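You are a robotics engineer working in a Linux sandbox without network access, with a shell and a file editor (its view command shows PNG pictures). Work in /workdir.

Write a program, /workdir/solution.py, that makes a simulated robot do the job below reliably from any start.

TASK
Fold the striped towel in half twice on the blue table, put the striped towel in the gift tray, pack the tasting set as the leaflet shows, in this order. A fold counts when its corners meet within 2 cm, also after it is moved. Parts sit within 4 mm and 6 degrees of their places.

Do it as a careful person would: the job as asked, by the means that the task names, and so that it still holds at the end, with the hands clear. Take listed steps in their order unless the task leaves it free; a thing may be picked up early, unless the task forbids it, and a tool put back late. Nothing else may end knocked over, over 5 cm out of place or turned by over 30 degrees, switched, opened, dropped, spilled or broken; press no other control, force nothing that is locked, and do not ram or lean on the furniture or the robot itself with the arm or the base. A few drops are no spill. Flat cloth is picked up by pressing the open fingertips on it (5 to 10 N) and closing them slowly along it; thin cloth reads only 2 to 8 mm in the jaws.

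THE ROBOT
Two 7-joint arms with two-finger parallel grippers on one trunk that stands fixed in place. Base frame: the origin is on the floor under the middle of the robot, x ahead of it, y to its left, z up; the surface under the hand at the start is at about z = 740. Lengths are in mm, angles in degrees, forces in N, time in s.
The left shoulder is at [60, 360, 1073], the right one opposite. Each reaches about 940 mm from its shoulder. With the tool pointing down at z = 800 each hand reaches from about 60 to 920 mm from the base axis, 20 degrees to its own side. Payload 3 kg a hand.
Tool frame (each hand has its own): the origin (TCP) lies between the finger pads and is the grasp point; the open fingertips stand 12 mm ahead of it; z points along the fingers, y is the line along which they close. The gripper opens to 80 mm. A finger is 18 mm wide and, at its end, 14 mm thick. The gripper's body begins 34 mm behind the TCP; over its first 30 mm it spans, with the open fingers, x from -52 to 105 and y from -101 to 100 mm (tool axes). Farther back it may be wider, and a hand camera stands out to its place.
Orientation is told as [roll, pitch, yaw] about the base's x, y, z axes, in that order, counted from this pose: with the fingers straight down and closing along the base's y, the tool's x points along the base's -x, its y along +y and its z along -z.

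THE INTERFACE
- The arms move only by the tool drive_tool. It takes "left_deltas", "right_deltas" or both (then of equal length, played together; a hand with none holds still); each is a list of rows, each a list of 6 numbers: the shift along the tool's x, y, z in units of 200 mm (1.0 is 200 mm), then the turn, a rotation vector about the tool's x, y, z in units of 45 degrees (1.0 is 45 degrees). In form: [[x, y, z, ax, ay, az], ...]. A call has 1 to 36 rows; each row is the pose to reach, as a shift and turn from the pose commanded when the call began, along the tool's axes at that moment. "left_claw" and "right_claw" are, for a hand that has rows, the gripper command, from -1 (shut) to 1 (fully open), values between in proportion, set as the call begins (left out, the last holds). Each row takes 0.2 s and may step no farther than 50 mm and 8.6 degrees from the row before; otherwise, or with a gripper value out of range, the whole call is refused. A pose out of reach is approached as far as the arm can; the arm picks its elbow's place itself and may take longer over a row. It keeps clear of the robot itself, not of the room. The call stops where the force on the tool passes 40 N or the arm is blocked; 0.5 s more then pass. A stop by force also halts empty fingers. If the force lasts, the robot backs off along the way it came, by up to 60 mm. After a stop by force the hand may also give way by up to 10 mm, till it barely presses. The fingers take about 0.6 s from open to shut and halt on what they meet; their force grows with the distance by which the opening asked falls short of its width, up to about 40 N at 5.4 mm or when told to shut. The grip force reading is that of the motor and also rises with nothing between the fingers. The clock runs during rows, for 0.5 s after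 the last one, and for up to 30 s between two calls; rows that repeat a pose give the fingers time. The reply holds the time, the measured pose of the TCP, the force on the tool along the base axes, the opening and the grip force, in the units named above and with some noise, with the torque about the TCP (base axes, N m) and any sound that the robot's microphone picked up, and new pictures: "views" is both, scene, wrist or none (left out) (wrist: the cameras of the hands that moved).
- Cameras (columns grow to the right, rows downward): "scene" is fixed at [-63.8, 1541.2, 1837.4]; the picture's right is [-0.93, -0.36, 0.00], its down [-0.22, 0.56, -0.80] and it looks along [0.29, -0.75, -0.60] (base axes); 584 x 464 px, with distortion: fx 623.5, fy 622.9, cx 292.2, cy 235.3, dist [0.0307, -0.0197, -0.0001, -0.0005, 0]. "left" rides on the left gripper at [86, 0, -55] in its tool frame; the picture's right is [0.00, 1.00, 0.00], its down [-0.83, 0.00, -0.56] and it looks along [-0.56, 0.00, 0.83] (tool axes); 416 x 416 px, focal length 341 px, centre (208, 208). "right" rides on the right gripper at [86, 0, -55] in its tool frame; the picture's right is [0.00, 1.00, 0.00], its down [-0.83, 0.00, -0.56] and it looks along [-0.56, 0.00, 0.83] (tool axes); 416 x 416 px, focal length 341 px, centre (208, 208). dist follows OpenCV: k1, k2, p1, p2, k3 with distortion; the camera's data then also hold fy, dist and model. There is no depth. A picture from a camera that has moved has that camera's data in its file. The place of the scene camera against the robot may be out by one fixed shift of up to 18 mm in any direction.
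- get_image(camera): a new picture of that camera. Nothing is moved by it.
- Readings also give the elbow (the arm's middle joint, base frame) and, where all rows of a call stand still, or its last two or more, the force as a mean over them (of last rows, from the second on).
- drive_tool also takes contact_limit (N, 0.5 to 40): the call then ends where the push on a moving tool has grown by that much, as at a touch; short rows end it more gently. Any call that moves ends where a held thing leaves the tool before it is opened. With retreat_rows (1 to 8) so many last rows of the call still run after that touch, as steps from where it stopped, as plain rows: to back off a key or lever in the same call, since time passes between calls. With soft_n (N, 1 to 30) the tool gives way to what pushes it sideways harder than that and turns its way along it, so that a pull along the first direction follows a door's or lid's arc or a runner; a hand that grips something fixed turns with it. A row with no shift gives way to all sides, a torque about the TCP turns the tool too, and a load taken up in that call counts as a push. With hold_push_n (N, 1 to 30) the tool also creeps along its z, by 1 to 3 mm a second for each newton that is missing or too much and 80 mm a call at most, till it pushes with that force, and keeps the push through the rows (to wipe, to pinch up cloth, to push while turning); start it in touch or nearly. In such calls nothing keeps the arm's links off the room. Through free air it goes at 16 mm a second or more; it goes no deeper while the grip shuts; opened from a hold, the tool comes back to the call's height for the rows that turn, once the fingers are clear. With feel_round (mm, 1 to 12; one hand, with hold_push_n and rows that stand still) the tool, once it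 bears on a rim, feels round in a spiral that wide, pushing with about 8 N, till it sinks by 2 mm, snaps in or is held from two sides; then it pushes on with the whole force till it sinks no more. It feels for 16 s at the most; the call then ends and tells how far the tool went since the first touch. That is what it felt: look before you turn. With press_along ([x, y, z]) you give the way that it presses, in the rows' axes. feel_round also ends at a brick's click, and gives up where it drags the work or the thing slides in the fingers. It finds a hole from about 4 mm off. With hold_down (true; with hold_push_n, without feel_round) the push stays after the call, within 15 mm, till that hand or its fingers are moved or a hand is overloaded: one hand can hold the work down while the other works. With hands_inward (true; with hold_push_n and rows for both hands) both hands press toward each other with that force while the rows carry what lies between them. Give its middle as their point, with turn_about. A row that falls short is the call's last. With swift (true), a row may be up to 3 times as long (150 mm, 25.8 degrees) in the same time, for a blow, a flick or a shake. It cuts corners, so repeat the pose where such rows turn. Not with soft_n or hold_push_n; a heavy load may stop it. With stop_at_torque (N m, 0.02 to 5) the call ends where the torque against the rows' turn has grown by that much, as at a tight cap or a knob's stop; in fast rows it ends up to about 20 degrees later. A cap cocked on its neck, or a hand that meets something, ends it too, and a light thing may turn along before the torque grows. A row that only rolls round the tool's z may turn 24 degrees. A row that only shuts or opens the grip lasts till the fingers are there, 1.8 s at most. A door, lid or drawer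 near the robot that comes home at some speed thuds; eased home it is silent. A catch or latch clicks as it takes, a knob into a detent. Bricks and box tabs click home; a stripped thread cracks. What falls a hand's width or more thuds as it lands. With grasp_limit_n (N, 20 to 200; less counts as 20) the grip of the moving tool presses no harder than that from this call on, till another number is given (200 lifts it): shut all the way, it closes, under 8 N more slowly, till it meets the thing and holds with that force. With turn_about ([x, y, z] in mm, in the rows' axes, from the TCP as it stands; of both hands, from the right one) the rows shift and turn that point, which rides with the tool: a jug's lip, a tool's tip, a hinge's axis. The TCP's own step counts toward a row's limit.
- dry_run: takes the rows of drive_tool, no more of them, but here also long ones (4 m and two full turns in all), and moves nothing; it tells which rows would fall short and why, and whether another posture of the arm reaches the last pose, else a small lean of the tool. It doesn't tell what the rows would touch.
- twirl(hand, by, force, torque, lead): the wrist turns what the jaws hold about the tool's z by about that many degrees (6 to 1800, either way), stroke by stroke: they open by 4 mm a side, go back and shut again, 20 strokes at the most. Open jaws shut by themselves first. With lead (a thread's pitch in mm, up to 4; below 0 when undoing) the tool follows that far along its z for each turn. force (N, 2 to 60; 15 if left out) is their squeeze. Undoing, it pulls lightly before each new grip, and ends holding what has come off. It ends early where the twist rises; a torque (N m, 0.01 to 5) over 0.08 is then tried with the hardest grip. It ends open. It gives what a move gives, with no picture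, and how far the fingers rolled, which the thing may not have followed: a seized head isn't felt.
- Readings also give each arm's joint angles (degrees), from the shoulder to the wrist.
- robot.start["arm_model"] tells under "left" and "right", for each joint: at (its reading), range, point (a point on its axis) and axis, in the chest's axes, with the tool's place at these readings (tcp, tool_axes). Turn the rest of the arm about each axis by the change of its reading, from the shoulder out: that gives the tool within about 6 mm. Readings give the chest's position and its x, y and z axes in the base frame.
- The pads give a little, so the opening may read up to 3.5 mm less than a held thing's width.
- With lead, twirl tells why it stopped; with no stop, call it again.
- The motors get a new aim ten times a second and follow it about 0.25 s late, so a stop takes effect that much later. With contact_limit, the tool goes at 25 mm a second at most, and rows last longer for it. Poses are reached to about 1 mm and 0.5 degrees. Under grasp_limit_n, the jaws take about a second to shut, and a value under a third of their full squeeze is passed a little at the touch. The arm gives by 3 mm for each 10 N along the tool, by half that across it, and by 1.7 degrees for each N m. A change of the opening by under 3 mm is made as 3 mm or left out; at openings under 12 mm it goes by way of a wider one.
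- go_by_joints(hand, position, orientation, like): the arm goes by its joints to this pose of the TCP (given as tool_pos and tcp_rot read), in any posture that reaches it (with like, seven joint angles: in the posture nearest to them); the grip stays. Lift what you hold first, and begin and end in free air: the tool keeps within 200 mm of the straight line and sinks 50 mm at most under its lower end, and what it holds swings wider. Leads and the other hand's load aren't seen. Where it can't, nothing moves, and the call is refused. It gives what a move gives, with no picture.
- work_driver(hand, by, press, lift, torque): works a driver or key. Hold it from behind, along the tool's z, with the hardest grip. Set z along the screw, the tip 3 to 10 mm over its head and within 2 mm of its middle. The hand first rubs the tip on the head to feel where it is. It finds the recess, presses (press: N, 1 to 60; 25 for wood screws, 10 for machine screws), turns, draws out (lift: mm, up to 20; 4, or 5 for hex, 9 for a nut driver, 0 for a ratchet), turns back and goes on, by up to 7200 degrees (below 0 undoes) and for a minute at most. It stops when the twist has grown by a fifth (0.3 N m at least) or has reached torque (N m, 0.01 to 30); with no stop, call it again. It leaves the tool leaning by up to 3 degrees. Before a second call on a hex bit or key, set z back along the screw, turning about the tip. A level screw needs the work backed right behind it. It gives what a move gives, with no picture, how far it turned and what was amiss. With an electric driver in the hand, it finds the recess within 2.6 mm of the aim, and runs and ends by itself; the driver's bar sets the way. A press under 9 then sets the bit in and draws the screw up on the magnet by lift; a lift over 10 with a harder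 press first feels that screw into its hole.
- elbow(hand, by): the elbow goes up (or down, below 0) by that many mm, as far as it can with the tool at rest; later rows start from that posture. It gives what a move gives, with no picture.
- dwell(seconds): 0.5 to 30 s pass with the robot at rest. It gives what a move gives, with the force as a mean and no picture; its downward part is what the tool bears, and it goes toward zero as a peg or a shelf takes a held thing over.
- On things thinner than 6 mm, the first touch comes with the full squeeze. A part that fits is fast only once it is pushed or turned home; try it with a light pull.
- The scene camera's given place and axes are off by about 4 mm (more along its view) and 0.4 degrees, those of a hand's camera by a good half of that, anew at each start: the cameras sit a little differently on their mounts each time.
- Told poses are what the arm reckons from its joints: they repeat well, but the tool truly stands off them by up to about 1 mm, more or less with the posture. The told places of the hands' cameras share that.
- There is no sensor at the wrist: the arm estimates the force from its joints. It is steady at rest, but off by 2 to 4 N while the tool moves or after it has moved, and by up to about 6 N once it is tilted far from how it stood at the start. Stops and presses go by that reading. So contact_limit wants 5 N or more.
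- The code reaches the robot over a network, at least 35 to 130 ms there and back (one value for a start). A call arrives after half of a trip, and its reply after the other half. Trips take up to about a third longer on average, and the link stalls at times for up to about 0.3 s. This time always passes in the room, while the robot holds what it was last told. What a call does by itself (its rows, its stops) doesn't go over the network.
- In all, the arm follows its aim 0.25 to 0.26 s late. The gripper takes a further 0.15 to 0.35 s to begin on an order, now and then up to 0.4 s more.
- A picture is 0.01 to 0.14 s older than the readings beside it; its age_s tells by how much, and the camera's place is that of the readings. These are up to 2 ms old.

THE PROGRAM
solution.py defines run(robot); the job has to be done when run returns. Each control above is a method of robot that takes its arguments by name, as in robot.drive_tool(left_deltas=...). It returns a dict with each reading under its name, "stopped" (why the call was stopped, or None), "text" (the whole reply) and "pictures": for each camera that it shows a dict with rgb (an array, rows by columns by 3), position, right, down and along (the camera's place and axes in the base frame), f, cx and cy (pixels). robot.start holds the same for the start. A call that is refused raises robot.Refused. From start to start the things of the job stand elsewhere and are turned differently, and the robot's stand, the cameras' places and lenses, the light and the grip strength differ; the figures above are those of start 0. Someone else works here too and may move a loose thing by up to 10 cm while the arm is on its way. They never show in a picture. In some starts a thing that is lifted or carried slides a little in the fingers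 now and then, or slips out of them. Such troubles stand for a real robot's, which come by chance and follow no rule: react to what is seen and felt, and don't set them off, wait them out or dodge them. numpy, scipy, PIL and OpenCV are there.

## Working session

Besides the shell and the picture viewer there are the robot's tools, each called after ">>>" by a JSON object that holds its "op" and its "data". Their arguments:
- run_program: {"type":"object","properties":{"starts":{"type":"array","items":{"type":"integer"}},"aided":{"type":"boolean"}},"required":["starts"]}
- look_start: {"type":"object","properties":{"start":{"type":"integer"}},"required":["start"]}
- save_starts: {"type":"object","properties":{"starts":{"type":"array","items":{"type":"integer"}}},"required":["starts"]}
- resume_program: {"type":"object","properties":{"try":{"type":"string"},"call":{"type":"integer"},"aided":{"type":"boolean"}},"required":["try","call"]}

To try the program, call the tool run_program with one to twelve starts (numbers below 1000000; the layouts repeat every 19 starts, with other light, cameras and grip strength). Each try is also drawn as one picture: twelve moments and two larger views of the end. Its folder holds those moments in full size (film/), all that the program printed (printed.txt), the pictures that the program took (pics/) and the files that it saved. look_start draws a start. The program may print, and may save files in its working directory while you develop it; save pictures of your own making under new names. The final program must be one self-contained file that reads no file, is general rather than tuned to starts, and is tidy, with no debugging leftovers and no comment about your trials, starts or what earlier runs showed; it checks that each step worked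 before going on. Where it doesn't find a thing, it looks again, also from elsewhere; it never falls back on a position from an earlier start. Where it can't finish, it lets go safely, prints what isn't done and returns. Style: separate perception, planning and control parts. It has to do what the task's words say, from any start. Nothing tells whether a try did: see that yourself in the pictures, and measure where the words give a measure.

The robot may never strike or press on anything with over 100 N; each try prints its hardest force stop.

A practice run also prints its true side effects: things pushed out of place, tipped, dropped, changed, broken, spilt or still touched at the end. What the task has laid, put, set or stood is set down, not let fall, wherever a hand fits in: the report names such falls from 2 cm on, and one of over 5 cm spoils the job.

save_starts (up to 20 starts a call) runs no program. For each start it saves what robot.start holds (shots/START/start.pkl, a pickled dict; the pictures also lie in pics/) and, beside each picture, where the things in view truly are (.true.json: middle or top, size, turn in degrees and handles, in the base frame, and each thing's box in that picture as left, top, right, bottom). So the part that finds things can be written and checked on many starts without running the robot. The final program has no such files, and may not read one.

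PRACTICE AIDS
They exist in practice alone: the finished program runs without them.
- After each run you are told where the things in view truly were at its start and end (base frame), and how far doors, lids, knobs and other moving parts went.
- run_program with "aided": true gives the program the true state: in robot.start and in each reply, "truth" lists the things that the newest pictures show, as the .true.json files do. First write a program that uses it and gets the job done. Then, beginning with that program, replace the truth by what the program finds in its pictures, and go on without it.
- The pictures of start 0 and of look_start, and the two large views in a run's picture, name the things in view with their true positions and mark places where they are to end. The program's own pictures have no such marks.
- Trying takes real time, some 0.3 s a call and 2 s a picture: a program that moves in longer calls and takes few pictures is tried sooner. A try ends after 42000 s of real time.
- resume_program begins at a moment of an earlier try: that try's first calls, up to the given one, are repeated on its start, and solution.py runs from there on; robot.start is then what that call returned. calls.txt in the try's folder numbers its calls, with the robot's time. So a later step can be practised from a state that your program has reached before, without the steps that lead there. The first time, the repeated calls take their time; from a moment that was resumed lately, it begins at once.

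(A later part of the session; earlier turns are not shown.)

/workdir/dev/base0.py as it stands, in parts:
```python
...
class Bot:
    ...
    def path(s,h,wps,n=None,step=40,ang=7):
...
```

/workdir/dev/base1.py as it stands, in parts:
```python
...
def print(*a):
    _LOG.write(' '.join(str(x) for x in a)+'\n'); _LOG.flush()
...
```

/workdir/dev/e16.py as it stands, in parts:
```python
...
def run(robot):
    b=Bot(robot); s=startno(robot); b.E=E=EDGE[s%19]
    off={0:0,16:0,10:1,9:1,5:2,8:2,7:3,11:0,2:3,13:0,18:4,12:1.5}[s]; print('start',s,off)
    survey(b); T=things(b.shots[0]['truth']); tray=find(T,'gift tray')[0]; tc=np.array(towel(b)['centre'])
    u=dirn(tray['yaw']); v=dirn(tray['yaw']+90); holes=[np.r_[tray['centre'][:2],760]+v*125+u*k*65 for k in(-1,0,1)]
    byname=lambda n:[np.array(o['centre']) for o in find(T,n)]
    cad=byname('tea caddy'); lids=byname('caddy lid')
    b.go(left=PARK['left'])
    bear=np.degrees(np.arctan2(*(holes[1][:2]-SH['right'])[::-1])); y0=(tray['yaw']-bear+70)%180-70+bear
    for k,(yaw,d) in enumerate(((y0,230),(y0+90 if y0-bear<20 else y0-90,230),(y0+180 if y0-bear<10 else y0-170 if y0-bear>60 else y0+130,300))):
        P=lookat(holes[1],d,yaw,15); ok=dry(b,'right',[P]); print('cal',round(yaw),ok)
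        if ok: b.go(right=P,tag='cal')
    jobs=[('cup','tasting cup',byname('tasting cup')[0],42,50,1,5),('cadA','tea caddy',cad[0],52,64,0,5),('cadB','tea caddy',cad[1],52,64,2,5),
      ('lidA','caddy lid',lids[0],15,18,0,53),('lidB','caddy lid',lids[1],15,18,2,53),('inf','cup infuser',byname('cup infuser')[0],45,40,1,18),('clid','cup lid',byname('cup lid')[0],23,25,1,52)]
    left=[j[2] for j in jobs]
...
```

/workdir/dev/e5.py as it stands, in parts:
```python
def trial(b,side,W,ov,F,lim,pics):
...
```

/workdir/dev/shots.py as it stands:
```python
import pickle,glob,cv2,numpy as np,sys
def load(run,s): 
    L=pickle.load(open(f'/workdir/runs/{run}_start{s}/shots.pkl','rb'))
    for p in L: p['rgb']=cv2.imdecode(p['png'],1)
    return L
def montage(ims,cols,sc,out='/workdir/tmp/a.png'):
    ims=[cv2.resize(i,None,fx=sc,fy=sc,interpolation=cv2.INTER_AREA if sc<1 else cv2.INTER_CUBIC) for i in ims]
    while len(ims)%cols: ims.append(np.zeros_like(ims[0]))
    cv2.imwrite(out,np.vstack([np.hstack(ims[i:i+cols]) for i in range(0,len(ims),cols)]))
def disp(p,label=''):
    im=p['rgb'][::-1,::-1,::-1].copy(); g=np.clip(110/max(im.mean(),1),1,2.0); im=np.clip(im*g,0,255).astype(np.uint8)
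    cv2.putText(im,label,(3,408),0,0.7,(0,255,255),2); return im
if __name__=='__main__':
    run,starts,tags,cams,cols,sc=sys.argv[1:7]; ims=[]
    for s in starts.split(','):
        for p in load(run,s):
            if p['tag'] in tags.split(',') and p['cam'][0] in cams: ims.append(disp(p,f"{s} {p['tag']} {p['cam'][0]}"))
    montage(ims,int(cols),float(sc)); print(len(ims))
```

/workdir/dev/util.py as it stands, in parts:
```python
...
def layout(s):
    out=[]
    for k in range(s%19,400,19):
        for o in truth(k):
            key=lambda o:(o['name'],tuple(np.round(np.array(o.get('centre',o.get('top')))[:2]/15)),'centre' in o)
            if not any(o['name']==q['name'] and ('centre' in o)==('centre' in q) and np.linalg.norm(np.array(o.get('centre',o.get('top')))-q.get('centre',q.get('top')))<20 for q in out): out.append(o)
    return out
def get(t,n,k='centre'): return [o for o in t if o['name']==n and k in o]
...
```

```bash
cd /workdir; python dev/shots.py 020 16 cupR_hover,cupR_held,cup_aim,cup_over,cup_done,cadAR_hover,cadAR_held,cadA_over,cadB_done,lidAR_hover,lidAR_held,lidA_aim,lidA_over,lidA_pressed,infR_hover,infR_held,inf_over,inf_done,clidR_hover,clidR_held,clid_over,clid_done,end,cal r 7 0.6
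```

```text
26
```

View /workdir/tmp/a.png

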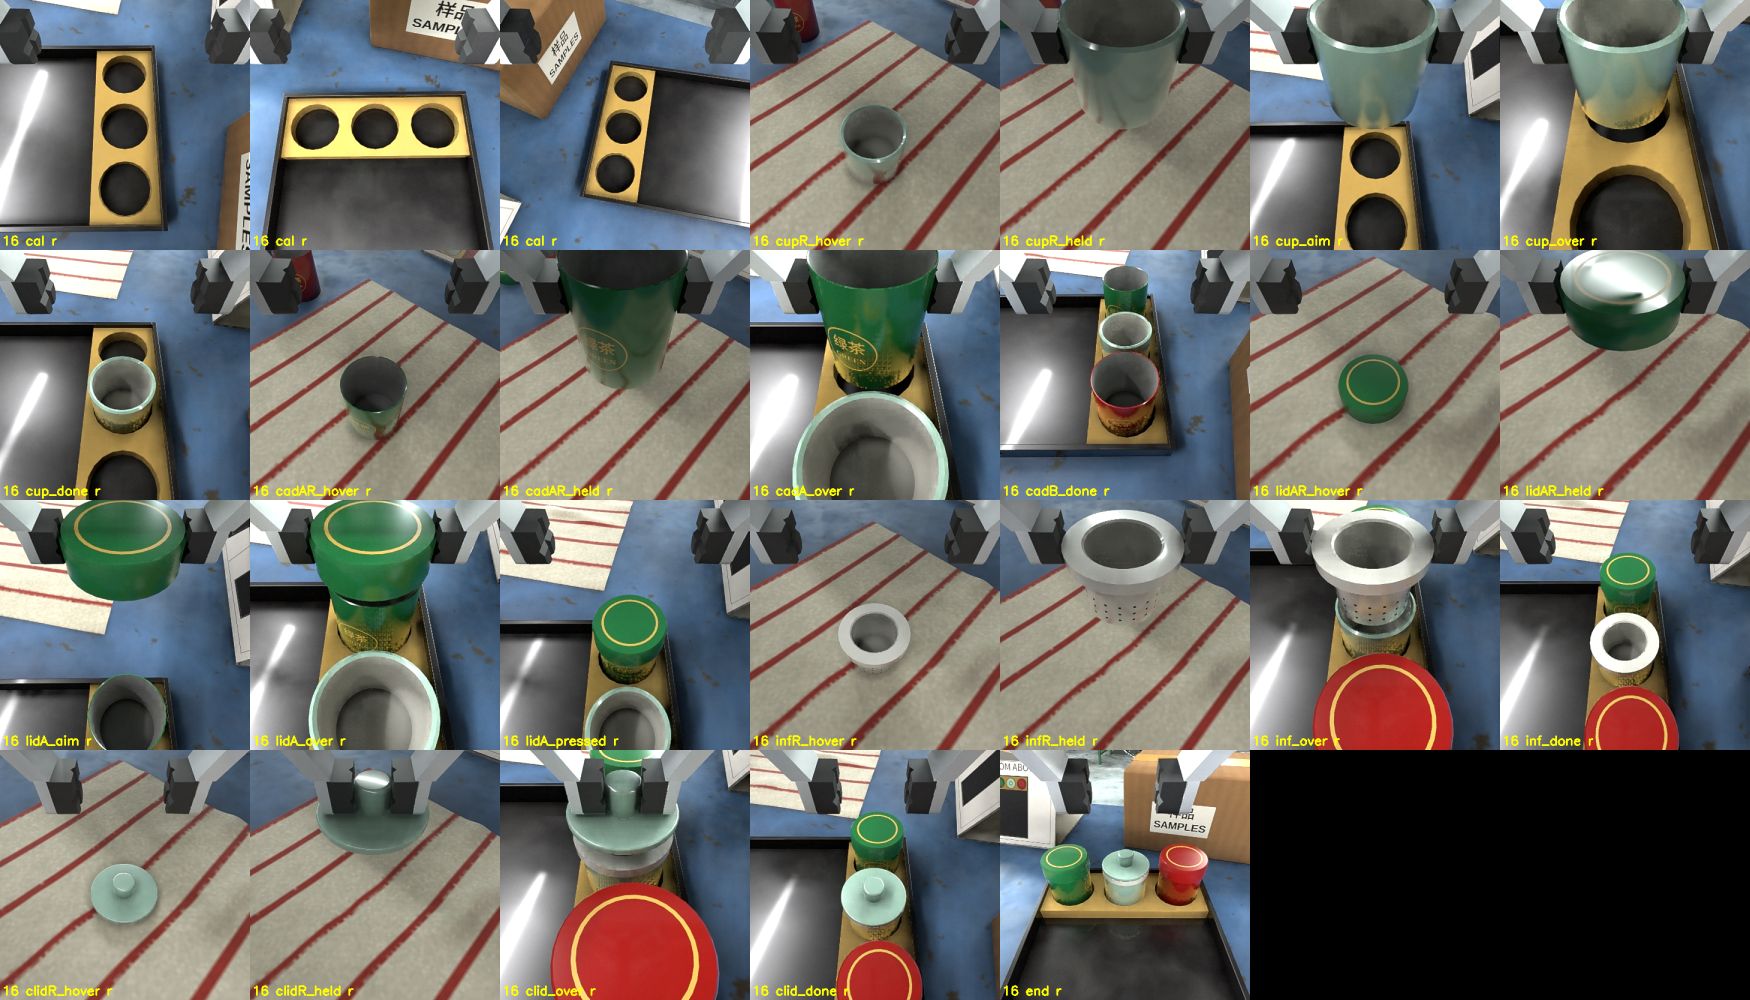

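```bash
cd /workdir; cat > dev/sum20.py <<'E'
import re,sys
for s in sys.argv[1:]:
    out=[]
    for l in open(f'runs/020_start{s}/log.txt'):
        l=l.strip()
        m=re.match(r"(\w+[LR]) (left|right) \((.*?)\) gap ([\d.]+) .*'centre': \[(.*?)\].*'tilt': (\d+)",l)
        if m: 
            z=float(m[5].split(',')[2])
            if m[1][-1]=='R' or int(m[6])>2 or z<825: out.append(f"\n {m[1]}({m[3]}) g{m[4]} z{z:.0f} t{m[6]}")
        elif l.startswith('over'):
            m=re.findall(r'-?[\d.]+',l); out.append('e(%.0f,%.0f)'%(float(m[0])-float(m[3]),float(m[1])-float(m[4])))
        elif l.startswith(('touch','feel','press')):
            m=re.search(r'z ([\d.]+)',l); w=re.search(r'first touch: (\[.*?\])',l); out.append(l[:2]+m[1]+(w[1].replace(' ','') if w else '')+('SNAP' if 'snap' in l else '')+('!' if 'drag' in l or 'slid' in l else ''))
        elif l.startswith(('DONE','PRESSED')): m=re.search(r'\] (\d+) \[([\d.]+)',l); out.append(f'{l[0]}:{m[2][:3]}/{m[1]}')
        elif l.startswith('SHORT'): out.append('SH-'+('other' if 'other arm' in l else 'body' if 'body' in l else 'x'))
        elif l.startswith('NO'): out.append(l)
        elif l.startswith('STOPPED') and 'left the' in l: out.append('SLIP')
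        elif l.startswith('STOPPED') and 'passed' in l: out.append('F40')
        elif l.startswith('start'): out.append(l)
    print(' '.join(out))
E
python dev/sum20.py 0 10 9 5 7 11 2 13 18 12
```

```text
start 0 0 
 cupR(46, 0) g50.5 z856 t0 e(1,-1) to56.3 fe41.9[-0.1,4.6,-4.8] D:745/0 
 cadAR(46, 0) g48.7 z862 t0 e(-0,1) to56.5 fe56.4 D:745/0 NO GRASP F40 
 lidAL(0, 0) g0.0 z749 t0 
 lidAR(68, 0) g53.4 z839 t0 e(-0,1) to78.8 fe76.5[3.5,1.8,-0.9] D:796/16 pr96.4 P:796/17 
 lidBR(68, 0) g0.0 z749 t0 e(26,-127) to59.8 fe17.1[2.6,4.9,0.0] D:881/17 pr31.0 P:762/68 
 infR(46, 0) g53.4 z850 t0 e(1,-1) to106.9 fe95.6[2.0,4.9,0.0] D:771/36 
 clidR(46, 0) g16.5 z844 t0 e(0,1) to84.7 fe84.6[-4.8,-3.3,0.1] D:801/0 SH-body
start 10 1 
 cupR(38, 0) g50.8 z857 t0 e(-0,1) to46.1 fe46.1 D:745/0 
 cadAR(38, 0) g50.0 z862 t0 e(1,1) to57.5 fe57.5 D:745/0 
 cadBR(38, 0) g49.3 z863 t0 e(-0,2) to56.9 fe56.8 D:745/0 SLIP 
 lidAR(48, 0) g52.9 z840 t179 e(1,-0) to83.8 fe83.8[2.8,4.9,0.1] D:809/180 pr92.5 P:809/180 
 lidBR(38, 0) g52.9 z840 t0 e(1,0) to83.3 fe66.9[0.4,0.5,-3.1]SNAP D:794/0 pr83.7 P:794/0 NO GRASP 
 clidR(38, 0) g16.6 z843 t0 e(2,-1) to71.3 fe71.2 D:788/0
start 9 1 
 cupR(42, 0) g50.2 z856 t0 e(0,0) to46.7 fe46.7 D:745/0 
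 cadAR(42, 0) g50.2 z863 t0 e(-0,-0) to57.3 fe57.1 D:745/0 
 cadBR(42, 0) g49.5 z863 t0 F40 e(4,3) to87.6 fe56.4[3.8,5.3,-0.4] D:745/0 
 lidAR(42, 0) g52.8 z840 t0 e(0,-1) to84.4 fe84.7[5.0,0.6,0.4] D:788/29 pr97.3 P:788/27 
 lidBR(42, 0) g52.5 z840 t0 e(0,-1) to83.8 fe75.8[-2.8,-5.8,-7.5] D:787/25 pr98.4 P:787/25 
 infR(42, 0) g53.5 z852 t0 e(-0,2) to99.4 fe65.2[2.0,1.0,-34.3] D:761/0 
 clidR(42, 0) g16.5 z843 t0 e(-0,-1) to84.2 fe77.4[0.3,2.8,-6.8] D:794/0
start 5 2 F40 
 cupL(-4, 0) g0.0 z765 t0 NO GRASP 
 cadAR(47, 0) g49.6 z863 t0 e(0,-0) to56.7 fe56.3 D:745/0 
 cadBR(47, 0) g49.6 z861 t0 e(0,-1) to57.1 fe57.1 D:745/0 
 lidAR(47, 0) g52.4 z840 t0 e(1,-0) to83.4 fe76.2[0.3,-1.9,-7.1] D:793/15 pr91.8 P:795/0 
 lidBR(61, 0) g53.1 z839 t0 e(-0,-1) to84.3 fe75.3[-4.4,0.4,-8.8] D:786/28 pr98.7 P:787/26 
 infR(47, 0) g53.1 z852 t0 SLIP e(-14,168) to55.4 fe48.4 D:728/79 SLIP 
 clidL(14, 0) g0.0 z752 t0 NO GRASP
start 7 3 NO GRASP 
 cadAR(38, 0) g49.4 z862 t1 e(0,1) to71.1 fe59.2[5.6,-1.1,-11.7] D:743/21 
 cadBR(38, 0) g49.4 z862 t0 e(1,2) to71.5 fe69.4[-2.8,-4.9,-2.0] D:739/64 
 lidAR(38, 0) g52.3 z840 t0 e(1,1) to86.7 fe78.0[-9.0,-0.5,-8.9] D:740/180 pr83.0 P:740/180 
 lidBR(55, 0) g53.0 z839 t0 e(0,0) to79.1 fe47.6[-4.2,0.9,-30.6] D:749/56 pr83.1 P:749/56 
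 infR(38, 0) g53.3 z851 t0 e(0,2) to63.6 fe63.3 D:729/56 
 clidR(38, 0) g16.4 z843 t0 e(0,1) to85.0 fe84.8[-4.5,3.5,-0.2] D:797/6
start 11 0 
 cupR(51, 0) g49.7 z856 t1 e(-0,1) to46.0 fe46.0 D:745/0 
 cadAR(51, -12) g49.7 z863 t0 SH-body SH-body e(-20,-6) to55.4 fe51.5 D:745/0 SH-x 
 cadBR(96, 0) g49.7 z864 t0 e(0,1) to57.1 fe57.1 D:745/0 SH-x NO PLACE
start 2 3 
 cupR(45, 0) g49.9 z856 t0 e(0,-0) to46.3 fe46.3 D:745/0 
 cadAR(45, 0) g49.1 z863 t0 e(-1,0) to70.5 fe57.0[0.2,-1.5,-13.2] D:745/0 
 cadBR(45, 0) g49.7 z862 t1 e(0,-1) to71.9 fe62.0[-2.3,6.5,-9.5] D:742/22 
 lidAR(45, 0) g53.3 z840 t0 e(0,-0) to83.2 fe74.8[1.1,-1.8,-6.4] D:788/23 F40 F40 pr96.7 P:789/22 
 lidBR(45, 0) g53.3 z839 t0 e(0,-1) to86.6 fe80.3[-7.0,5.2,-5.1] D:801/10 F40 pr98.8 P:740/179 
 infR(45, 0) g53.0 z851 t0 e(0,-0) to100.3 fe64.8[-1.0,-1.9,-34.5] D:761/0 
 clidR(45, 0) g16.4 z843 t0 e(2,0) to84.3 fe77.3[-3.5,-2.3,-6.9] D:794/0 SH-x
start 13 0 
 cupR(28, 0) g49.3 z856 t0 F40 e(-2,-1) to47.5 fe47.4 D:745/0 
 cadAR(29, 0) g49.8 z863 t0 e(5,-2) F40 to91.3 fe72.4[-1.8,0.2,-17.1] D:740/25 
 cadBR(29, 0) g49.0 z864 t0 e(-1,-2) to56.4 fe56.2 D:745/0 
 lidAR(54, 0) g52.9 z839 t0 e(0,0) to89.2 fe84.1[-3.3,0.2,-4.8] D:805/6 pr79.9 P:745/180 
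 lidBR(47, 0) g53.2 z839 t0 SH-x e(19,46) SH-x to138.5 fe82.9 SH-x D:786/23 SH-x SH-x pr94.3 P:787/21 SH-x 
 infR(28, 0) g51.8 z850 t0 e(-2,-7) to106.8 fe98.7[0.0,-0.4,-7.7] D:764/50 
 clidR(28, 0) g16.2 z844 t0 e(1,-1) to83.7 fe76.7[0.8,-0.7,-7.0] D:794/0 SH-x
start 18 4 
 cupR(40, 0) g51.0 z855 t0 e(-0,-0) to58.9 fe39.9[5.9,-0.1,-7.3] D:745/0 
 cadAR(40, 0) g48.4 z863 t0 e(-0,0) to71.5 fe63.7[-5.9,-0.8,-7.7] D:742/20 
 cadBR(40, 0) g49.0 z863 t0 e(1,0) to71.1 fe61.3[-4.5,1.7,-9.5] D:742/25 
 lidAR(40, 0) g52.6 z840 t0 e(1,-0) to91.4 fe82.7[-8.8,-5.2,-8.7] D:800/20 pr98.0 P:795/28 
 lidBR(40, 0) g52.6 z840 t0 e(1,0) to92.1 fe91.2[3.9,-0.4,-1.0] D:745/180 pr93.0 P:745/180 
 infL(10, 0) g0.0 z760 t0 NO GRASP 
 clidR(40, 0) g16.5 z844 t0 e(-0,1) to71.4 fe71.2 D:788/0
start 12 1.5 
 cupR(38, 0) g50.9 z856 t0 e(0,2) to56.9 fe45.9[-0.3,0.9,-9.8] D:745/0 
 cadAR(38, 0) g49.3 z863 t0 e(-0,0) to69.9 fe60.0[4.4,-3.1,-8.5] D:745/0 
 cadBR(38, 0) g48.8 z862 t0 e(-1,1) to70.8 fe68.1[4.0,-3.5,-2.7] D:735/60 
 lidAR(38, 0) g53.5 z841 t0 e(-1,0) to82.6 fe81.9[0.4,-4.5,0.0] D:795/0 pr83.6SNAP P:794/0 
 lidBR(60, 0) g53.4 z839 t0 e(-0,1) to75.7 fe72.3[4.0,3.6,-2.9] D:754/92 pr69.9 P:752/85 F40 
 infL(19, 0) g0.0 z760 t0 NO GRASP F40 
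 clidR(38, 0) g16.4 z844 t0 e(0,-0) to87.2 fe78.6[0.9,0.0,-8.2] D:779/23
```

```bash
cd /workdir; for s in 11 13 2 0; do grep -E "^(SHORT|cal)" runs/020_start$s/log.txt | sed -E 's/.*as far as the arm can: //' | cut -c1-230 | head -8; echo; done; grep -E "over" runs/020_start1[13]/log.txt | sed -E 's/.*\] //' | tr '\n' ' '
python - <<'E'
import sys; sys.path.insert(0,'dev')
from shots import *
for s,name in((5,'tasting cup'),(18,'cup infuser'),(12,'cup infuser'),(5,'cup infuser'),(5,'cup lid'),(10,'caddy lid')):
    last=None; print('==',s,name)
    for p in load('020',s):
        T=p['truth'] if isinstance(p['truth'],list) else p['truth']['things']
        c=[(o['centre'],o['tilt']) for o in T if o['name']==name][:1]
        if c and c!=last: print('  ',p['tag'],c,p['tcp'][0].round(),p['gap']); last=c
E
```

```text
cal 44 True
cal -46 True
cal 174 False
row 25 (row 25: the arm would meet the robot's body; short by 13.0 mm and 5.0 degrees)"] [([278.8, -307.9, 900.7], [65, -61, -66, 173, -57, 75, -155])]
row 1 (row 1: the arm would meet the robot's body; short by 8.0 mm and 2.0 degrees)"] [([287.8, -305.3, 891.8], [67, -57, -67, 172, -58, 71, -158])]
row 9 (row 9: joint 2, 7 at its end (1 is at the shoulder); short by 5.0 mm and 4.0 degrees)'] [([352.7, -329.4, 950.4], [84, -98, -70, 161, -74, 113, -208])]
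row 10 (row 10: joint 2, 7 at its end (1 is at the shoulder); short by 12.0 mm and 8.0 degrees)'] [([412.6, -275.5, 954.4], [95, -98, -74, 152, -79, 104, -209])]

cal 69 True
cal -21 False
cal -101 False
row 1 (row 1: joint 1 at its end (1 is at the shoulder); short by 14.0 mm and 0.0 degrees)'] [([792.2, -605.3, 891.7], [-163, -85, 92, 58, 85, 89, -111])]
row 4 (row 4: joint 1 at its end (1 is at the shoulder); short by 6.0 mm and 0.0 degrees)'] [([789.6, -610.3, 878.5], [-163, -87, 92, 59, 86, 89, -112])]
row 4 (row 4: joint 1 at its end (1 is at the shoulder); short by 9.0 mm and 0.0 degrees)'] [([789.7, -609.2, 904.0], [-163, -85, 91, 58, 84, 90, -112])]
row 1 (row 1: joint 1 at its end (1 is at the shoulder); short by 11.0 mm and 0.0 degrees)'] [([787.7, -613.1, 895.5], [-163, -85, 92, 59, 85, 89, -112])]
row 3 (row 3: joint 1 at its end (1 is at the shoulder); short by 4.0 mm and 0.0 degrees)'] [([785.9, -616.2, 885.1], [-163, -87, 91, 59, 87, 90, -113])]

cal 82 True
cal -8 True
cal -88 True
row 4 (row 4: joint 2, 4 at its end (1 is at the shoulder); short by 11.0 mm and 1.0 degrees)'] [([348.0, -280.2, 927.2], [-37, -98, 82, 173, 89, 86, -23])]

cal 102 True
cal 12 True
cal -68 True
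row 3 (row 3: the arm would meet the robot's body; short by 27.0 mm and 3.0 degrees)"] [([351.1, -376.2, 955.1], [-142, 60, 124, 173, -56, 56, 26])]

(44, 0) (-136, -12) (-136, 0) (69, 0) (69, 0) (69, 0) (69, 0) (69, 0) (69, 0) (69, 0) == 5 tasting cup
   survey [([553.0, 326.0, 765.0], 0)] [ 488. -301. 1248.] 79.9
   cupL_held [([520.0, 396.0, 765.0], 0)] [554. 326. 892.] 0.0
== 18 cup infuser
   survey [([762.0, 489.0, 760.0], 0)] [ 488. -300. 1246.] 80.1
   infL_held [([811.0, 448.0, 760.0], 0)] [762. 489. 874.] 0.0
== 12 cup infuser
   survey [([354.0, 463.0, 760.0], 0)] [ 488. -300. 1247.] 80.0
   infL_held [([366.0, 404.0, 760.0], 0)] [355. 463. 882.] 0.0
== 5 cup infuser
   survey [([634.0, 477.0, 760.0], 0)] [ 488. -301. 1248.] 79.9
   infL_held [([634.0, 478.0, 851.0], 0)] [634. 478. 875.] 53.3
   inf_staged [([454.0, 58.0, 761.0], 0)] [454.  59. 866.] 70.3
   infR_held [([453.0, 57.0, 852.0], 0)] [453.  58. 876.] 53.1
   inf_aim [([415.0, -87.0, 764.0], 78)] [ 472. -135.  900.] 47.5
   inf_over [([416.0, -90.0, 764.0], 79)] [ 430. -258.  846.] 0.0
== 5 cup lid
   survey [([517.0, 471.0, 752.0], 0)] [ 488. -301. 1248.] 79.9
   clidL_held [([526.0, 474.0, 752.0], 0)] [516. 471. 852.] 0.0
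== 10 caddy lid
   survey [([620.0, 375.0, 749.0], 0)] [ 488. -300. 1246.] 79.9
   lidAL_held [([620.0, 375.0, 838.0], 0)] [619. 376. 844.] 52.9
   lidA_staged [([565.0, 207.0, 750.0], 179)] [573.  46. 833.] 69.8
   lidAR_held [([565.0, 207.0, 840.0], 179)] [564. 207. 845.] 52.9
   lidA_aim [([717.0, -303.0, 898.0], 179)] [ 716. -302.  903.] 52.9
   lidA_over [([691.0, -255.0, 824.0], 179)] [ 691. -255.  829.] 52.9
   lidA_done [([690.0, -252.0, 818.0], 180)] [ 693. -251.  910.] 66.2
   lidA_pressed [([706.0, -248.0, 818.0], 180)] [ 690. -255.  889.] 66.2
   lidB_done [([707.0, -248.0, 818.0], 180)] [ 749. -369.  896.] 66.2
```

```bash
cd /workdir; cat > dev/col.py <<'E'
import sys,glob,re; sys.path.insert(0,'dev')
from util import *; from shots import *
def T(p): return p['truth'] if isinstance(p['truth'],list) else p['truth']['things']
def proj(p,P):
    P=np.array(P,float)-p['position']; d=P@np.array(p['along'])
    return np.stack([P@np.array(p['right'])/d*p['f']+p['cx']-.5,P@np.array(p['down'])/d*p['f']+p['cy']-.5],-1)
def allruns():
    seen={}
    for f in sorted(glob.glob('/workdir/runs/0*/shots.pkl')):
        r,s=re.search(r'(\d+)_start(\d+)',f).groups()
        if int(r)>=16: seen[int(s)]=r
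    return seen
if __name__=='__main__':
    np.set_printoptions(precision=2,suppress=True,linewidth=200)
    for s,r in allruns().items():
        out=[]
        for p in [p for p in load(r,s) if p['tag']=='survey']:
            im=cv2.blur(p['rgb'],(3,3)).astype(float); c=get(T(p),'striped towel')[0]['centre']
            G=np.stack(np.meshgrid(np.arange(420,700,10.),np.arange(200,420,10.)*(1 if p['cam']=='left' else -1),[740.]),-1).reshape(-1,3)
            uv=proj(p,G).round().astype(int).clip(0,415); v=im[uv[:,1],uv[:,0]]; v=v[v[:,2]>v[:,0]*1.15]; tab=np.median(v,0)
            G=np.array(c)+np.stack(np.meshgrid(np.arange(-120,120,10.),np.arange(90,180,3.)*(1 if p['cam']=='left' else -1),[0.]),-1).reshape(-1,3)
            uv=proj(p,G).round().astype(int).clip(0,415); tw=np.median(im[uv[:,1],uv[:,0]],0)
            fi=np.median(im[400:414,np.r_[4:30,386:412]].reshape(-1,3),0)
            out.append(f"{p['cam'][0]} tab{tab.astype(int)} tw/tab{tw/tab} fin/tw{fi/tw} n{np.std(p['rgb'][:,:,1].astype(float)-im[:,:,1]):.0f}")
        print(s,*out)
E
python dev/col.py
```

```text
0 r tab[51 65 80] tw/tab[3.16 2.32 1.6 ] fin/tw[0.65 0.7  0.78] n3 l tab[58 76 95] tw/tab[2.66 1.96 1.35] fin/tw[0.59 0.66 0.74] n5
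1 r tab[60 79 99] tw/tab[2.93 2.15 1.51] fin/tw[0.74 0.7  0.61] n7 l tab[ 63  80 102] tw/tab[2.37 1.75 1.21] fin/tw[0.82 0.83 0.88] n4
11 r tab[45 64 88] tw/tab[2.96 2.08 1.38] fin/tw[0.61 0.66 0.74] n3 l tab[49 66 85] tw/tab[2.65 1.94 1.33] fin/tw[0.57 0.62 0.72] n3
13 r tab[ 81 103 129] tw/tab[2.48 1.87 1.33] fin/tw[0.48 0.52 0.58] n4 l tab[ 61  79 102] tw/tab[2.8  2.08 1.44] fin/tw[0.56 0.55 0.61] n4
14 r tab[41 58 78] tw/tab[3.07 2.17 1.47] fin/tw[0.66 0.67 0.71] n3 l tab[44 62 82] tw/tab[2.91 2.13 1.45] fin/tw[0.62 0.66 0.72] n3
19 r tab[36 47 61] tw/tab[3.47 2.49 1.69] fin/tw[0.67 0.73 0.83] n4 l tab[58 72 91] tw/tab[2.6  1.92 1.31] fin/tw[0.6  0.63 0.73] n4
2 r tab[45 54 69] tw/tab[3.31 2.56 1.78] fin/tw[0.66 0.71 0.8 ] n2 l tab[50 67 88] tw/tab[2.68 1.96 1.32] fin/tw[0.55 0.6  0.71] n3
3 r tab[44 58 75] tw/tab[2.73 2.   1.34] fin/tw[0.64 0.68 0.77] n4 l tab[55 74 97] tw/tab[2.73 2.02 1.39] fin/tw[0.42 0.47 0.49] n7
38 r tab[48 63 84] tw/tab[3.25 2.44 1.73] fin/tw[0.62 0.67 0.76] n7 l tab[ 54  74 101] tw/tab[2.78 2.04 1.41] fin/tw[0.59 0.64 0.73] n7
57 r tab[ 74  87 104] tw/tab[3.15 2.45 1.73] fin/tw[0.65 0.7  0.78] n11 l tab[ 68  85 103] tw/tab[2.64 1.96 1.37] fin/tw[0.58 0.61 0.69] n8
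8 r tab[48 67 86] tw/tab[2.81 2.03 1.4 ] fin/tw[0.63 0.68 0.79] n3 l tab[49 64 81] tw/tab[2.69 1.97 1.35] fin/tw[0.8  0.83 0.94] n3
9 r tab[48 70 95] tw/tab[3.12 2.24 1.55] fin/tw[0.58 0.63 0.71] n4 l tab[38 55 75] tw/tab[2.95 2.09 1.4 ] fin/tw[0.62 0.67 0.74] n3
10 r tab[ 62  82 108] tw/tab[2.56 1.94 1.33] fin/tw[0.58 0.62 0.7 ] n5 l tab[ 67  86 108] tw/tab[2.57 1.88 1.31] fin/tw[0.79 0.83 0.95] n4
18 r tab[ 64  83 109] tw/tab[2.47 1.9  1.33] fin/tw[0.7  0.74 0.84] n4 l tab[59 76 98] tw/tab[2.51 1.89 1.31] fin/tw[0.68 0.72 0.82] n5
27 r tab[51 65 84] tw/tab[2.69 2.   1.35] fin/tw[0.66 0.7  0.8 ] n7 l tab[56 74 94] tw/tab[2.66 1.93 1.33] fin/tw[0.56 0.6  0.68] n7
46 r tab[47 63 81] tw/tab[2.7  1.97 1.35] fin/tw[0.72 0.77 0.87] n5 l tab[43 65 90] tw/tab[2.7  1.92 1.31] fin/tw[0.55 0.6  0.69] n3
12 r tab[48 67 85] tw/tab[2.75 1.94 1.29] fin/tw[0.67 0.71 0.82] n3 l tab[52 68 83] tw/tab[2.69 1.94 1.34] fin/tw[0.57 0.61 0.69] n4
16 r tab[56 74 95] tw/tab[2.74 2.04 1.41] fin/tw[0.69 0.73 0.81] n6 l tab[66 71 79] tw/tab[2.67 1.94 1.33] fin/tw[0.64 0.67 0.75] n4
5 r tab[48 65 86] tw/tab[2.88 2.05 1.36] fin/tw[0.61 0.65 0.74] n2 l tab[53 71 91] tw/tab[2.64 1.92 1.31] fin/tw[0.56 0.6  0.68] n3
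7 r tab[ 54  76 102] tw/tab[2.93 2.07 1.38] fin/tw[0.7  0.73 0.82] n7 l tab[ 56  79 104] tw/tab[2.62 1.9  1.31] fin/tw[0.82 0.85 0.96] n3
```

```bash
mkdir -p /workdir/src; cd /workdir; cat > src/a_head.py <<'E'
"""Fold the striped towel twice, lay it in the gift tray and pack the tasting set.

Lengths are in mm and angles in degrees, in the robot's base frame. A pose is a pair
(position, rotation matrix). The file has four parts: perception, planning, control, the job.
"""
from collections import namedtuple

import cv2
import numpy as np
from scipy.optimize import least_squares, minimize
from scipy.spatial.transform import Rotation

X, Y, Z = np.eye(3)
HANDS = ("left", "right")
SHOULDER = {"left": np.array([60.0, 360.0]), "right": np.array([60.0, -360.0])}
TABLE = 740.0
CAMERA_AT, CAMERA_ALONG = np.array([86.0, 0.0, -55.0]), np.array([-0.5615, 0.0, 0.8275])


class Trouble(Exception):
    """A step that could not be done."""


def norm(v):
    return np.linalg.norm(v, axis=-1)


def unit(v):
    return v / norm(v)[..., None]


def heading(angle):
    """Level unit vectors at the given angles from the x axis."""
    a = np.radians(angle)
    return np.stack([np.cos(a), np.sin(a), np.zeros_like(a)], -1)


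def bearing(v):
    return float(np.degrees(np.arctan2(v[1], v[0])))


def wrap(angle, middle=0.0, period=360.0):
    return (angle - middle + period / 2) % period - period / 2 + middle


def above(point, height):
    """The point at a height over the table."""
    return np.array([point[0], point[1], TABLE + height])


def apart(a, b):
    """Level distance."""
    return norm(np.asarray(a)[..., :2] - np.asarray(b)[..., :2])


def turn(axis, angle):
    return Rotation.from_rotvec(np.radians(angle) * np.asarray(axis)).as_matrix()


def attitude(yaw, pitch=0.0, roll=0.0):
    return Rotation.from_euler("xyz", [roll, pitch, yaw], degrees=True).as_matrix() @ np.diag([-1.0, 1.0, -1.0])

E
cat > src/b_view.py <<'E'

# ======================================================================================
# Perception
# ======================================================================================

TABLE_COLOUR = np.array([0.20, 0.28, 0.39], np.float32)


class View:
    """A hand camera's picture, colour-balanced, with the camera's corrected place."""

    def __init__(self, picture, tool, gap, mount=np.zeros(6), balance=1.0):
        self.tool, self.gap = tool, gap
        self.told = np.array(picture["position"], float), np.column_stack(
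            [picture["right"], picture["down"], picture["along"]])
        self.focal, self.centre = picture["f"], np.array([picture["cx"], picture["cy"]]) - 0.5
        self.image = cv2.GaussianBlur(np.float32(picture["rgb"]), (0, 0), 0.8) * np.float32(balance)
        self.remount(mount)

    def remount(self, mount):
        """Applies a shift and a turn of the camera on its mount."""
        origin, axes = self.told
        self.origin = origin + axes @ mount[:3]
        self.axes = axes @ Rotation.from_rotvec(np.radians(mount[3:])).as_matrix()

    def project(self, points):
        local = (points - self.origin) @ self.axes
        return local[..., :2] / np.maximum(local[..., 2:], 1e-3) * self.focal + self.centre

    def shows(self, pixels):
        """Whether pixels lie in the picture and off the fingers."""
        u, v = pixels[..., 0], pixels[..., 1]
        rows, columns = self.image.shape[:2]
        fingers = (v > 0.72 * rows) & (np.abs(u - self.centre[0]) > 1.55 * self.gap - 8)
        return (u > 1) & (v > 1) & (u < columns - 2) & (v < rows - 2) & ~fingers

    def colour(self, pixels):
        """The colours at pixels; NaN where they are not seen."""
        flat = np.float32(np.clip(pixels, -9, 9999)).reshape(-1, 2)
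        grid = np.resize(flat, (len(flat) // 1024 + 1, 1024, 2))
        colours = cv2.remap(self.image, grid, None, cv2.INTER_LINEAR).reshape(-1, 3)[:len(flat)]
        return np.where(self.shows(pixels)[..., None], colours.reshape(*pixels.shape[:-1], 3), np.nan)

    def sample(self, points):
        return self.colour(self.project(points))


def tone(colours):
    """Colours as log brightness, redness and blueness."""
    total = colours.sum(-1) + 0.06
    red, green, blue = np.moveaxis(colours, -1, 0)
    return np.stack([np.log(total / 3), (red - green) / total, (blue - green) / total], -1)


def table_balance(view):
    """The gains that give the table, the commonest bluish colour in the view, its usual colour."""
    colours = view.sample(plane_grid((350, 900), (-650, 650), 6, 0)).reshape(-1, 3)
    colours = colours[colours.min(-1) > 12]
    logs = np.log(colours)
    tints = logs[:, ::2] - logs[:, 1:2]
    blueness = tints[:, 1] - tints[:, 0]
    chosen = blueness > np.percentile(blueness, 70)
    for _ in range(10):
        chosen = norm(tints - np.median(tints[chosen], 0)) < 0.12
    return TABLE_COLOUR / np.median(colours[chosen], 0)


def plane_grid(xs, ys, step, height):
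    x, y = np.meshgrid(np.arange(*xs, step), np.arange(*ys, step), indexing="ij")
    return np.stack([x, y, np.full(x.shape, TABLE + height)], -1)

E
cat > dev/lib.py <<'E'
import sys,glob,re,os; sys.path.insert(0,'/workdir/dev')
from util import truth,layout,get,start
from shots import load,montage,disp
from col import T,allruns
for f in sorted(glob.glob('/workdir/src/[a-z]_*.py')): exec(compile(open(f).read(),f,'exec'))
np.set_printoptions(precision=2,suppress=True,linewidth=200)
def views(run,s,mounts=None):
    L=load(run,s); bal={}; out=[]
    for p in L:
        if p['cam'] not in HANDS: continue
        if p['cam'] not in bal: bal[p['cam']]=table_balance(View(p,p['tcp'],p['gap']))
        v=View(p,p['tcp'],p['gap'],(mounts or {}).get(p['cam'],np.zeros(6)),bal[p['cam']]); v.tag=p['tag']; v.cam=p['cam']; v.truth=T(p) if p['truth'] else None; out.append(v)
    return out
def named(t):
    o={}
    for n,k in(('tasting cup','cup'),('cup infuser','infuser'),('cup lid','cup lid')):
        for q in get(t,n): o[k]=q
    for n,k in(('tea caddy','caddy'),('caddy lid','lid')):
        q=get(t,n)
        if len(q)==2: o['green '+k],o['red '+k]=q
    return o
def show(v,marks=(),label='',k=1):
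    im=np.clip(v.image[...,::-1]*330,0,255).astype(np.uint8); im=cv2.resize(im,None,fx=k,fy=k)
    for pts,col in marks:
        for u in (np.reshape(pts,(-1,2))+.5)*k:
            if np.all(np.abs(u)<5000): cv2.circle(im,(int(u[0]),int(u[1])),1,col,-1)
    im=im[::-1,::-1].copy(); cv2.putText(im,label,(3,410*k),0,.6*k,(0,255,255),2); return im
E
cat > dev/t1.py <<'E'
exec(open('/workdir/dev/lib.py').read())
from collections import defaultdict
D=defaultdict(list); Hh={'cup':50,'infuser':40,'cup lid':13,'green caddy':64,'red caddy':64,'green lid':18,'red lid':18}
ang=np.arange(0,360,15.)
for s,r in allruns().items():
    for v in views(r,s):
        if v.tag=='survey':
            g=tone(v.sample(plane_grid((420,620),(200,420) if v.cam=='left' else (-420,-200),7,0))).reshape(-1,3); D['table'].append(g[g[:,2]>.06])
        if v.tag=='survey' and v.cam=='left' or v.tag.endswith('L_hover'):
            for n,o in named(v.truth).items():
                if o['tilt'] or o['foot_top_z'][0]>743: continue
                c=np.array(o['centre']); h=Hh[n]
                D[n+' core'].append(tone(v.sample(above(c,h)+np.concatenate([heading(ang)*q for q in(6,11)]))))
                D[n+' rim'].append(tone(v.sample(above(c,h)+heading(ang)*(24.3 if n=='cup' else 23))))
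                a=bearing(v.origin-c); obl=apart(v.origin,c)/(v.origin[2]-740)
                if h>30 and obl>.25: D[n+' wall'].append(tone(v.sample(np.concatenate([above(c,h*z)+heading(a+np.arange(-45,46,15.))*(20 if n=='infuser' else 25) for z in(.4,.55,.7)]))))
for k in sorted(D):
    a=np.concatenate(D[k]); a=a[~np.isnan(a[:,0])]; q=np.percentile(a,[5,50,95],axis=0); print('%-18s'%k,len(a),*q.T)
E
python dev/t1.py
```

```text
cup core           1528 [-1.78 -1.34 -1.06] [-0.03 -0.02 -0.01] [-0.01  0.    0.02]
cup lid core       1766 [-1.28 -0.77 -0.55] [-0.1  -0.08 -0.07] [-0.01 -0.    0.01]
cup lid rim        909 [-0.97 -0.7  -0.47] [-0.09 -0.08 -0.06] [-0.01  0.    0.03]
cup rim            758 [-1.38 -0.89 -0.6 ] [-0.09 -0.07 -0.04] [-0.01  0.02  0.09]
cup wall           618 [-1.6  -1.27 -0.98] [-0.11 -0.1  -0.08] [0.02 0.06 0.12]
green caddy core   1505 [-2.35 -1.78 -1.42] [-0.04 -0.03 -0.02] [0.01 0.02 0.03]
green caddy rim    756 [-2.3  -1.43 -1.14] [-0.19 -0.07 -0.03] [-0.06  0.02  0.08]
green caddy wall   609 [-2.12 -1.63 -1.37] [-0.31 -0.2  -0.11] [-0.13  0.01  0.1 ]
green lid core     1506 [-1.56 -1.45 -1.35] [-0.34 -0.31 -0.25] [-0.2  -0.18 -0.15]
green lid rim      768 [-1.63 -1.4  -1.  ] [-0.32 -0.22 -0.07] [-0.19 -0.15 -0.01]
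infuser core       1616 [-1.93 -1.36 -1.02] [-0.03 -0.02 -0.01] [-0.01  0.    0.01]
infuser rim        819 [-0.66 -0.4  -0.28] [-0.04 -0.02 -0.01] [0.01 0.02 0.03]
infuser wall       706 [-1.55 -0.67 -0.32] [-0.06 -0.03 -0.02] [0.01 0.03 0.08]
red caddy core     1543 [-2.39 -1.77 -1.36] [-0.04 -0.02 -0.01] [0.   0.02 0.03]
red caddy rim      770 [-2.14 -1.4  -1.11] [-0.04  0.    0.2 ] [0.01 0.03 0.09]
red caddy wall     641 [-2.15 -1.63 -1.34] [0.01 0.18 0.42] [0.04 0.09 0.13]
red lid core       1257 [-1.74 -1.49 -1.01] [0.24 0.48 0.53] [-0.04 -0.    0.02]
red lid rim        651 [-1.74 -1.37 -0.89] [0.09 0.27 0.5 ] [-0.1  -0.01  0.08]
table              20780 [-1.45 -1.15 -1.02] [-0.1  -0.09 -0.07] [0.1  0.12 0.13]
```

```bash
cd /workdir; cat > src/c_fit.py <<'E'

# ---------------------------------------------------------------- fitting outlines to edges

Fit = namedtuple("Fit", "values support")
MOUNT_SPREAD = np.array([2.0, 2.0, 2.0, 0.25, 0.25, 0.25])


def contrast(profiles):
    """Strength of any change of colour along profiles."""
    return norm(np.diff(np.sqrt(profiles), axis=1))


def falling(weights):
    """Strength of the fall of a mix of the colours along profiles."""
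    return lambda profiles: -np.diff(profiles @ np.array(weights), axis=1)


def find_edges(view, points, tangents, reach, strength):
    """The strongest edge across an outline near each of its points: pixels, normals, which were found.

    An outline runs anticlockwise, seen from above; profiles run from its inside outward.
    """
    pixels = view.project(points)
    along = unit(view.project(points + tangents) - pixels)
    normals = np.column_stack([-along[:, 1], along[:, 0]])
    steps = np.arange(-reach - 1, reach + 1.1, 0.5)
    profiles = view.colour(pixels[:, None] + steps[:, None] * normals[:, None])
    seen = ~np.isnan(profiles).any((1, 2))
    middles = steps[:-1] + 0.25
    slopes = cv2.GaussianBlur(np.nan_to_num(strength(profiles)), (5, 1), 1.0)
    peak = np.argmax(slopes * np.exp(-0.5 * (middles / reach) ** 2), 1).clip(1, len(middles) - 2)
    before, at, after = (slopes[np.arange(len(peak)), peak + k] for k in (-1, 0, 1))
    offsets = middles[peak] + (0.25 * (after - before) / np.maximum(2 * at - before - after, 1e-9)).clip(-0.5, 0.5)
    found = seen & (at > 0.007) & (np.abs(offsets) < reach)
    return pixels + offsets[:, None] * normals, normals, found, seen


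def fit_outline(views, outline, place, guess, spread, reaches, strength=contrast, mount=None):
    """Fits a thing's place to the edges in the views.

    outline(eye) gives the points and tangents that show from there, in the thing's own frame, and
    place(values) that frame. With a mount, the camera's is fitted too and ends the values.
    """
    count = len(guess)
    if mount is not None:
        guess, spread = np.r_[guess, mount], np.r_[spread, MOUNT_SPREAD]
    values = np.array(guess, float)

    def misses(trial):
        origin, axes = place(trial[:count])
        parts = []
        for view, own, pixels, normals in matches:
            if mount is not None:
                view.remount(trial[count:])
            parts.append(((view.project(origin + own @ axes.T) - pixels) * normals).sum(1))
        return np.concatenate(parts)

    def cost(trial):
        errors = misses(trial)
        return np.r_[errors / np.sqrt(1 + (errors / soft) ** 2) / 2, (trial - guess) / spread]

    for reach in reaches:
        origin, axes = place(values[:count])
        matches, sought, soft = [], 0, max(reach / 4, 0.7)
        for view in views:
            own, tangents = outline((view.origin - origin) @ axes)
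            pixels, normals, found, seen = find_edges(view, origin + own @ axes.T, tangents @ axes.T, reach, strength)
            matches.append((view, own[found], pixels[found], normals[found]))
            sought += max(seen.sum(), 0.4 * len(seen))
        values = least_squares(cost, values, x_scale=spread, diff_step=1e-5, max_nfev=20).x
    return Fit(values, (np.abs(misses(values)) < 1.3).sum() / max(sought, 1))


def ring(radius, height, angles):
    return heading(angles) * radius + Z * height, heading(angles + 90)


def joined(curves):
    return tuple(np.concatenate(column) for column in zip(*curves))


def standing(height):
    """The place of a round thing from its x and y."""
    return lambda values: (above(values, height), np.eye(3))


def lying(values):
    """The place of a thing on the table from its x, y and yaw."""
    return above(values, 0), turn(Z, values[2])

E
cat > src/d_tray.py <<'E'

# ---------------------------------------------------------------- the tray

HOLE_RADIUS, HOLE_PITCH, INSERT_TOP, TRAY_FLOOR = 26.5, 65.0, 20.0, 5.0
GOLD = (0.6, 0.4, -1.0)


def hole_outline(eye, offsets=(0.0,)):
    """The outline of the dark floor that shows through holes along the y axis."""
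    curves = []
    for offset in offsets:
        for height, other in ((INSERT_TOP, TRAY_FLOOR), (TRAY_FLOOR, INSERT_TOP)):
            points, tangents = ring(HOLE_RADIUS, height, np.arange(0, 360, 5.0))
            rays = points + Y * offset - eye
            through = norm((points + rays * (other - height) / rays[:, 2:])[:, :2]) < HOLE_RADIUS - 0.3
            curves.append((points[through] + Y * offset, -tangents[through]))
    return joined(curves)


def insert_outline(eye):
    return hole_outline(eye, (-HOLE_PITCH, 0.0, HOLE_PITCH))

E
cat > dev/t2.py <<'E'
exec(open('/workdir/dev/lib.py').read())
S=(0,16,10,9,5,8,7,11,2,18,12); V={s:[v for v in views('020',s) if v.tag=='cal'] for s in S}
def cal(s):
    t=get(layout(s),'gift tray')[0]; c=np.array(t['centre'])+heading(t['yaw']+90)*125; g=np.r_[c[:2],t['yaw']+90]
    for v in V[s]: v.remount(np.zeros(6))
    f=fit_outline(V[s],insert_outline,lying,g,[50,50,20],(10,5,3,2),falling(GOLD),np.zeros(6))
    e=f.values[:3]-g; e[:2]=e[:2]@turn(Z,g[2])[:2,:2]
    return f,e
if __name__=='__main__':
  for HOLE_RADIUS,HOLE_PITCH,INSERT_TOP in [(26.5,65,20),(26,65,20),(26.5,66,20),(26.5,65.5,20),(26.25,65.5,20),(26.5,65.5,19),(26.5,65.5,21),(26.5,64.5,20)]:
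    R=[cal(s) for s in S]; print(HOLE_RADIUS,HOLE_PITCH,INSERT_TOP,np.mean([f.support for f,e in R]).round(3),np.mean([f.values[3:] for f,e in R],0),np.std([f.values[3:] for f,e in R],0),np.mean([e for f,e in R],0),np.std([e for f,e in R],0))
E
python dev/t2.py
```

```text
26.5 65 20 0.91 [-0.46  0.03  2.42 -0.04 -0.04  0.  ] [0.92 1.22 2.32 0.09 0.05 0.01] [0.93 0.92 0.09] [0.65 0.94 0.28]
26 65 20 0.934 [-0.46  0.68  3.97  0.06 -0.03  0.  ] [1.   1.19 2.95 0.08 0.05 0.01] [0.93 0.88 0.2 ] [0.62 1.01 0.22]
26.5 66 20 0.881 [-0.53 -0.03  0.64  0.01 -0.04  0.  ] [1.06 1.07 2.85 0.05 0.05 0.01] [1.01 0.84 0.34] [0.6  1.01 0.45]
26.5 65.5 20 0.914 [-0.61 -0.1   1.63 -0.02 -0.05 -0.  ] [0.99 0.99 2.76 0.04 0.06 0.01] [0.74 1.22 0.1 ] [0.91 1.24 0.21]
26.25 65.5 20 0.905 [-0.7   0.26  2.36  0.03 -0.05  0.  ] [1.13 0.97 2.88 0.05 0.05 0.01] [0.82 1.13 0.27] [0.96 1.26 0.31]
26.5 65.5 19 0.92 [-0.44 -0.12  1.56 -0.05 -0.04 -0.  ] [0.91 1.23 2.42 0.09 0.05 0.01] [0.93 0.93 0.13] [0.64 0.96 0.24]
26.5 65.5 21 0.915 [-0.63  0.26  1.57  0.01 -0.05  0.  ] [1.03 0.99 2.76 0.05 0.05 0.01] [0.73 1.19 0.13] [0.93 1.25 0.21]
26.5 64.5 20 0.852 [-0.48  0.04  3.05 -0.05 -0.03 -0.  ] [0.88 1.24 1.72 0.08 0.05 0.01] [0.94 0.97 0.07] [0.64 0.93 0.32]
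```

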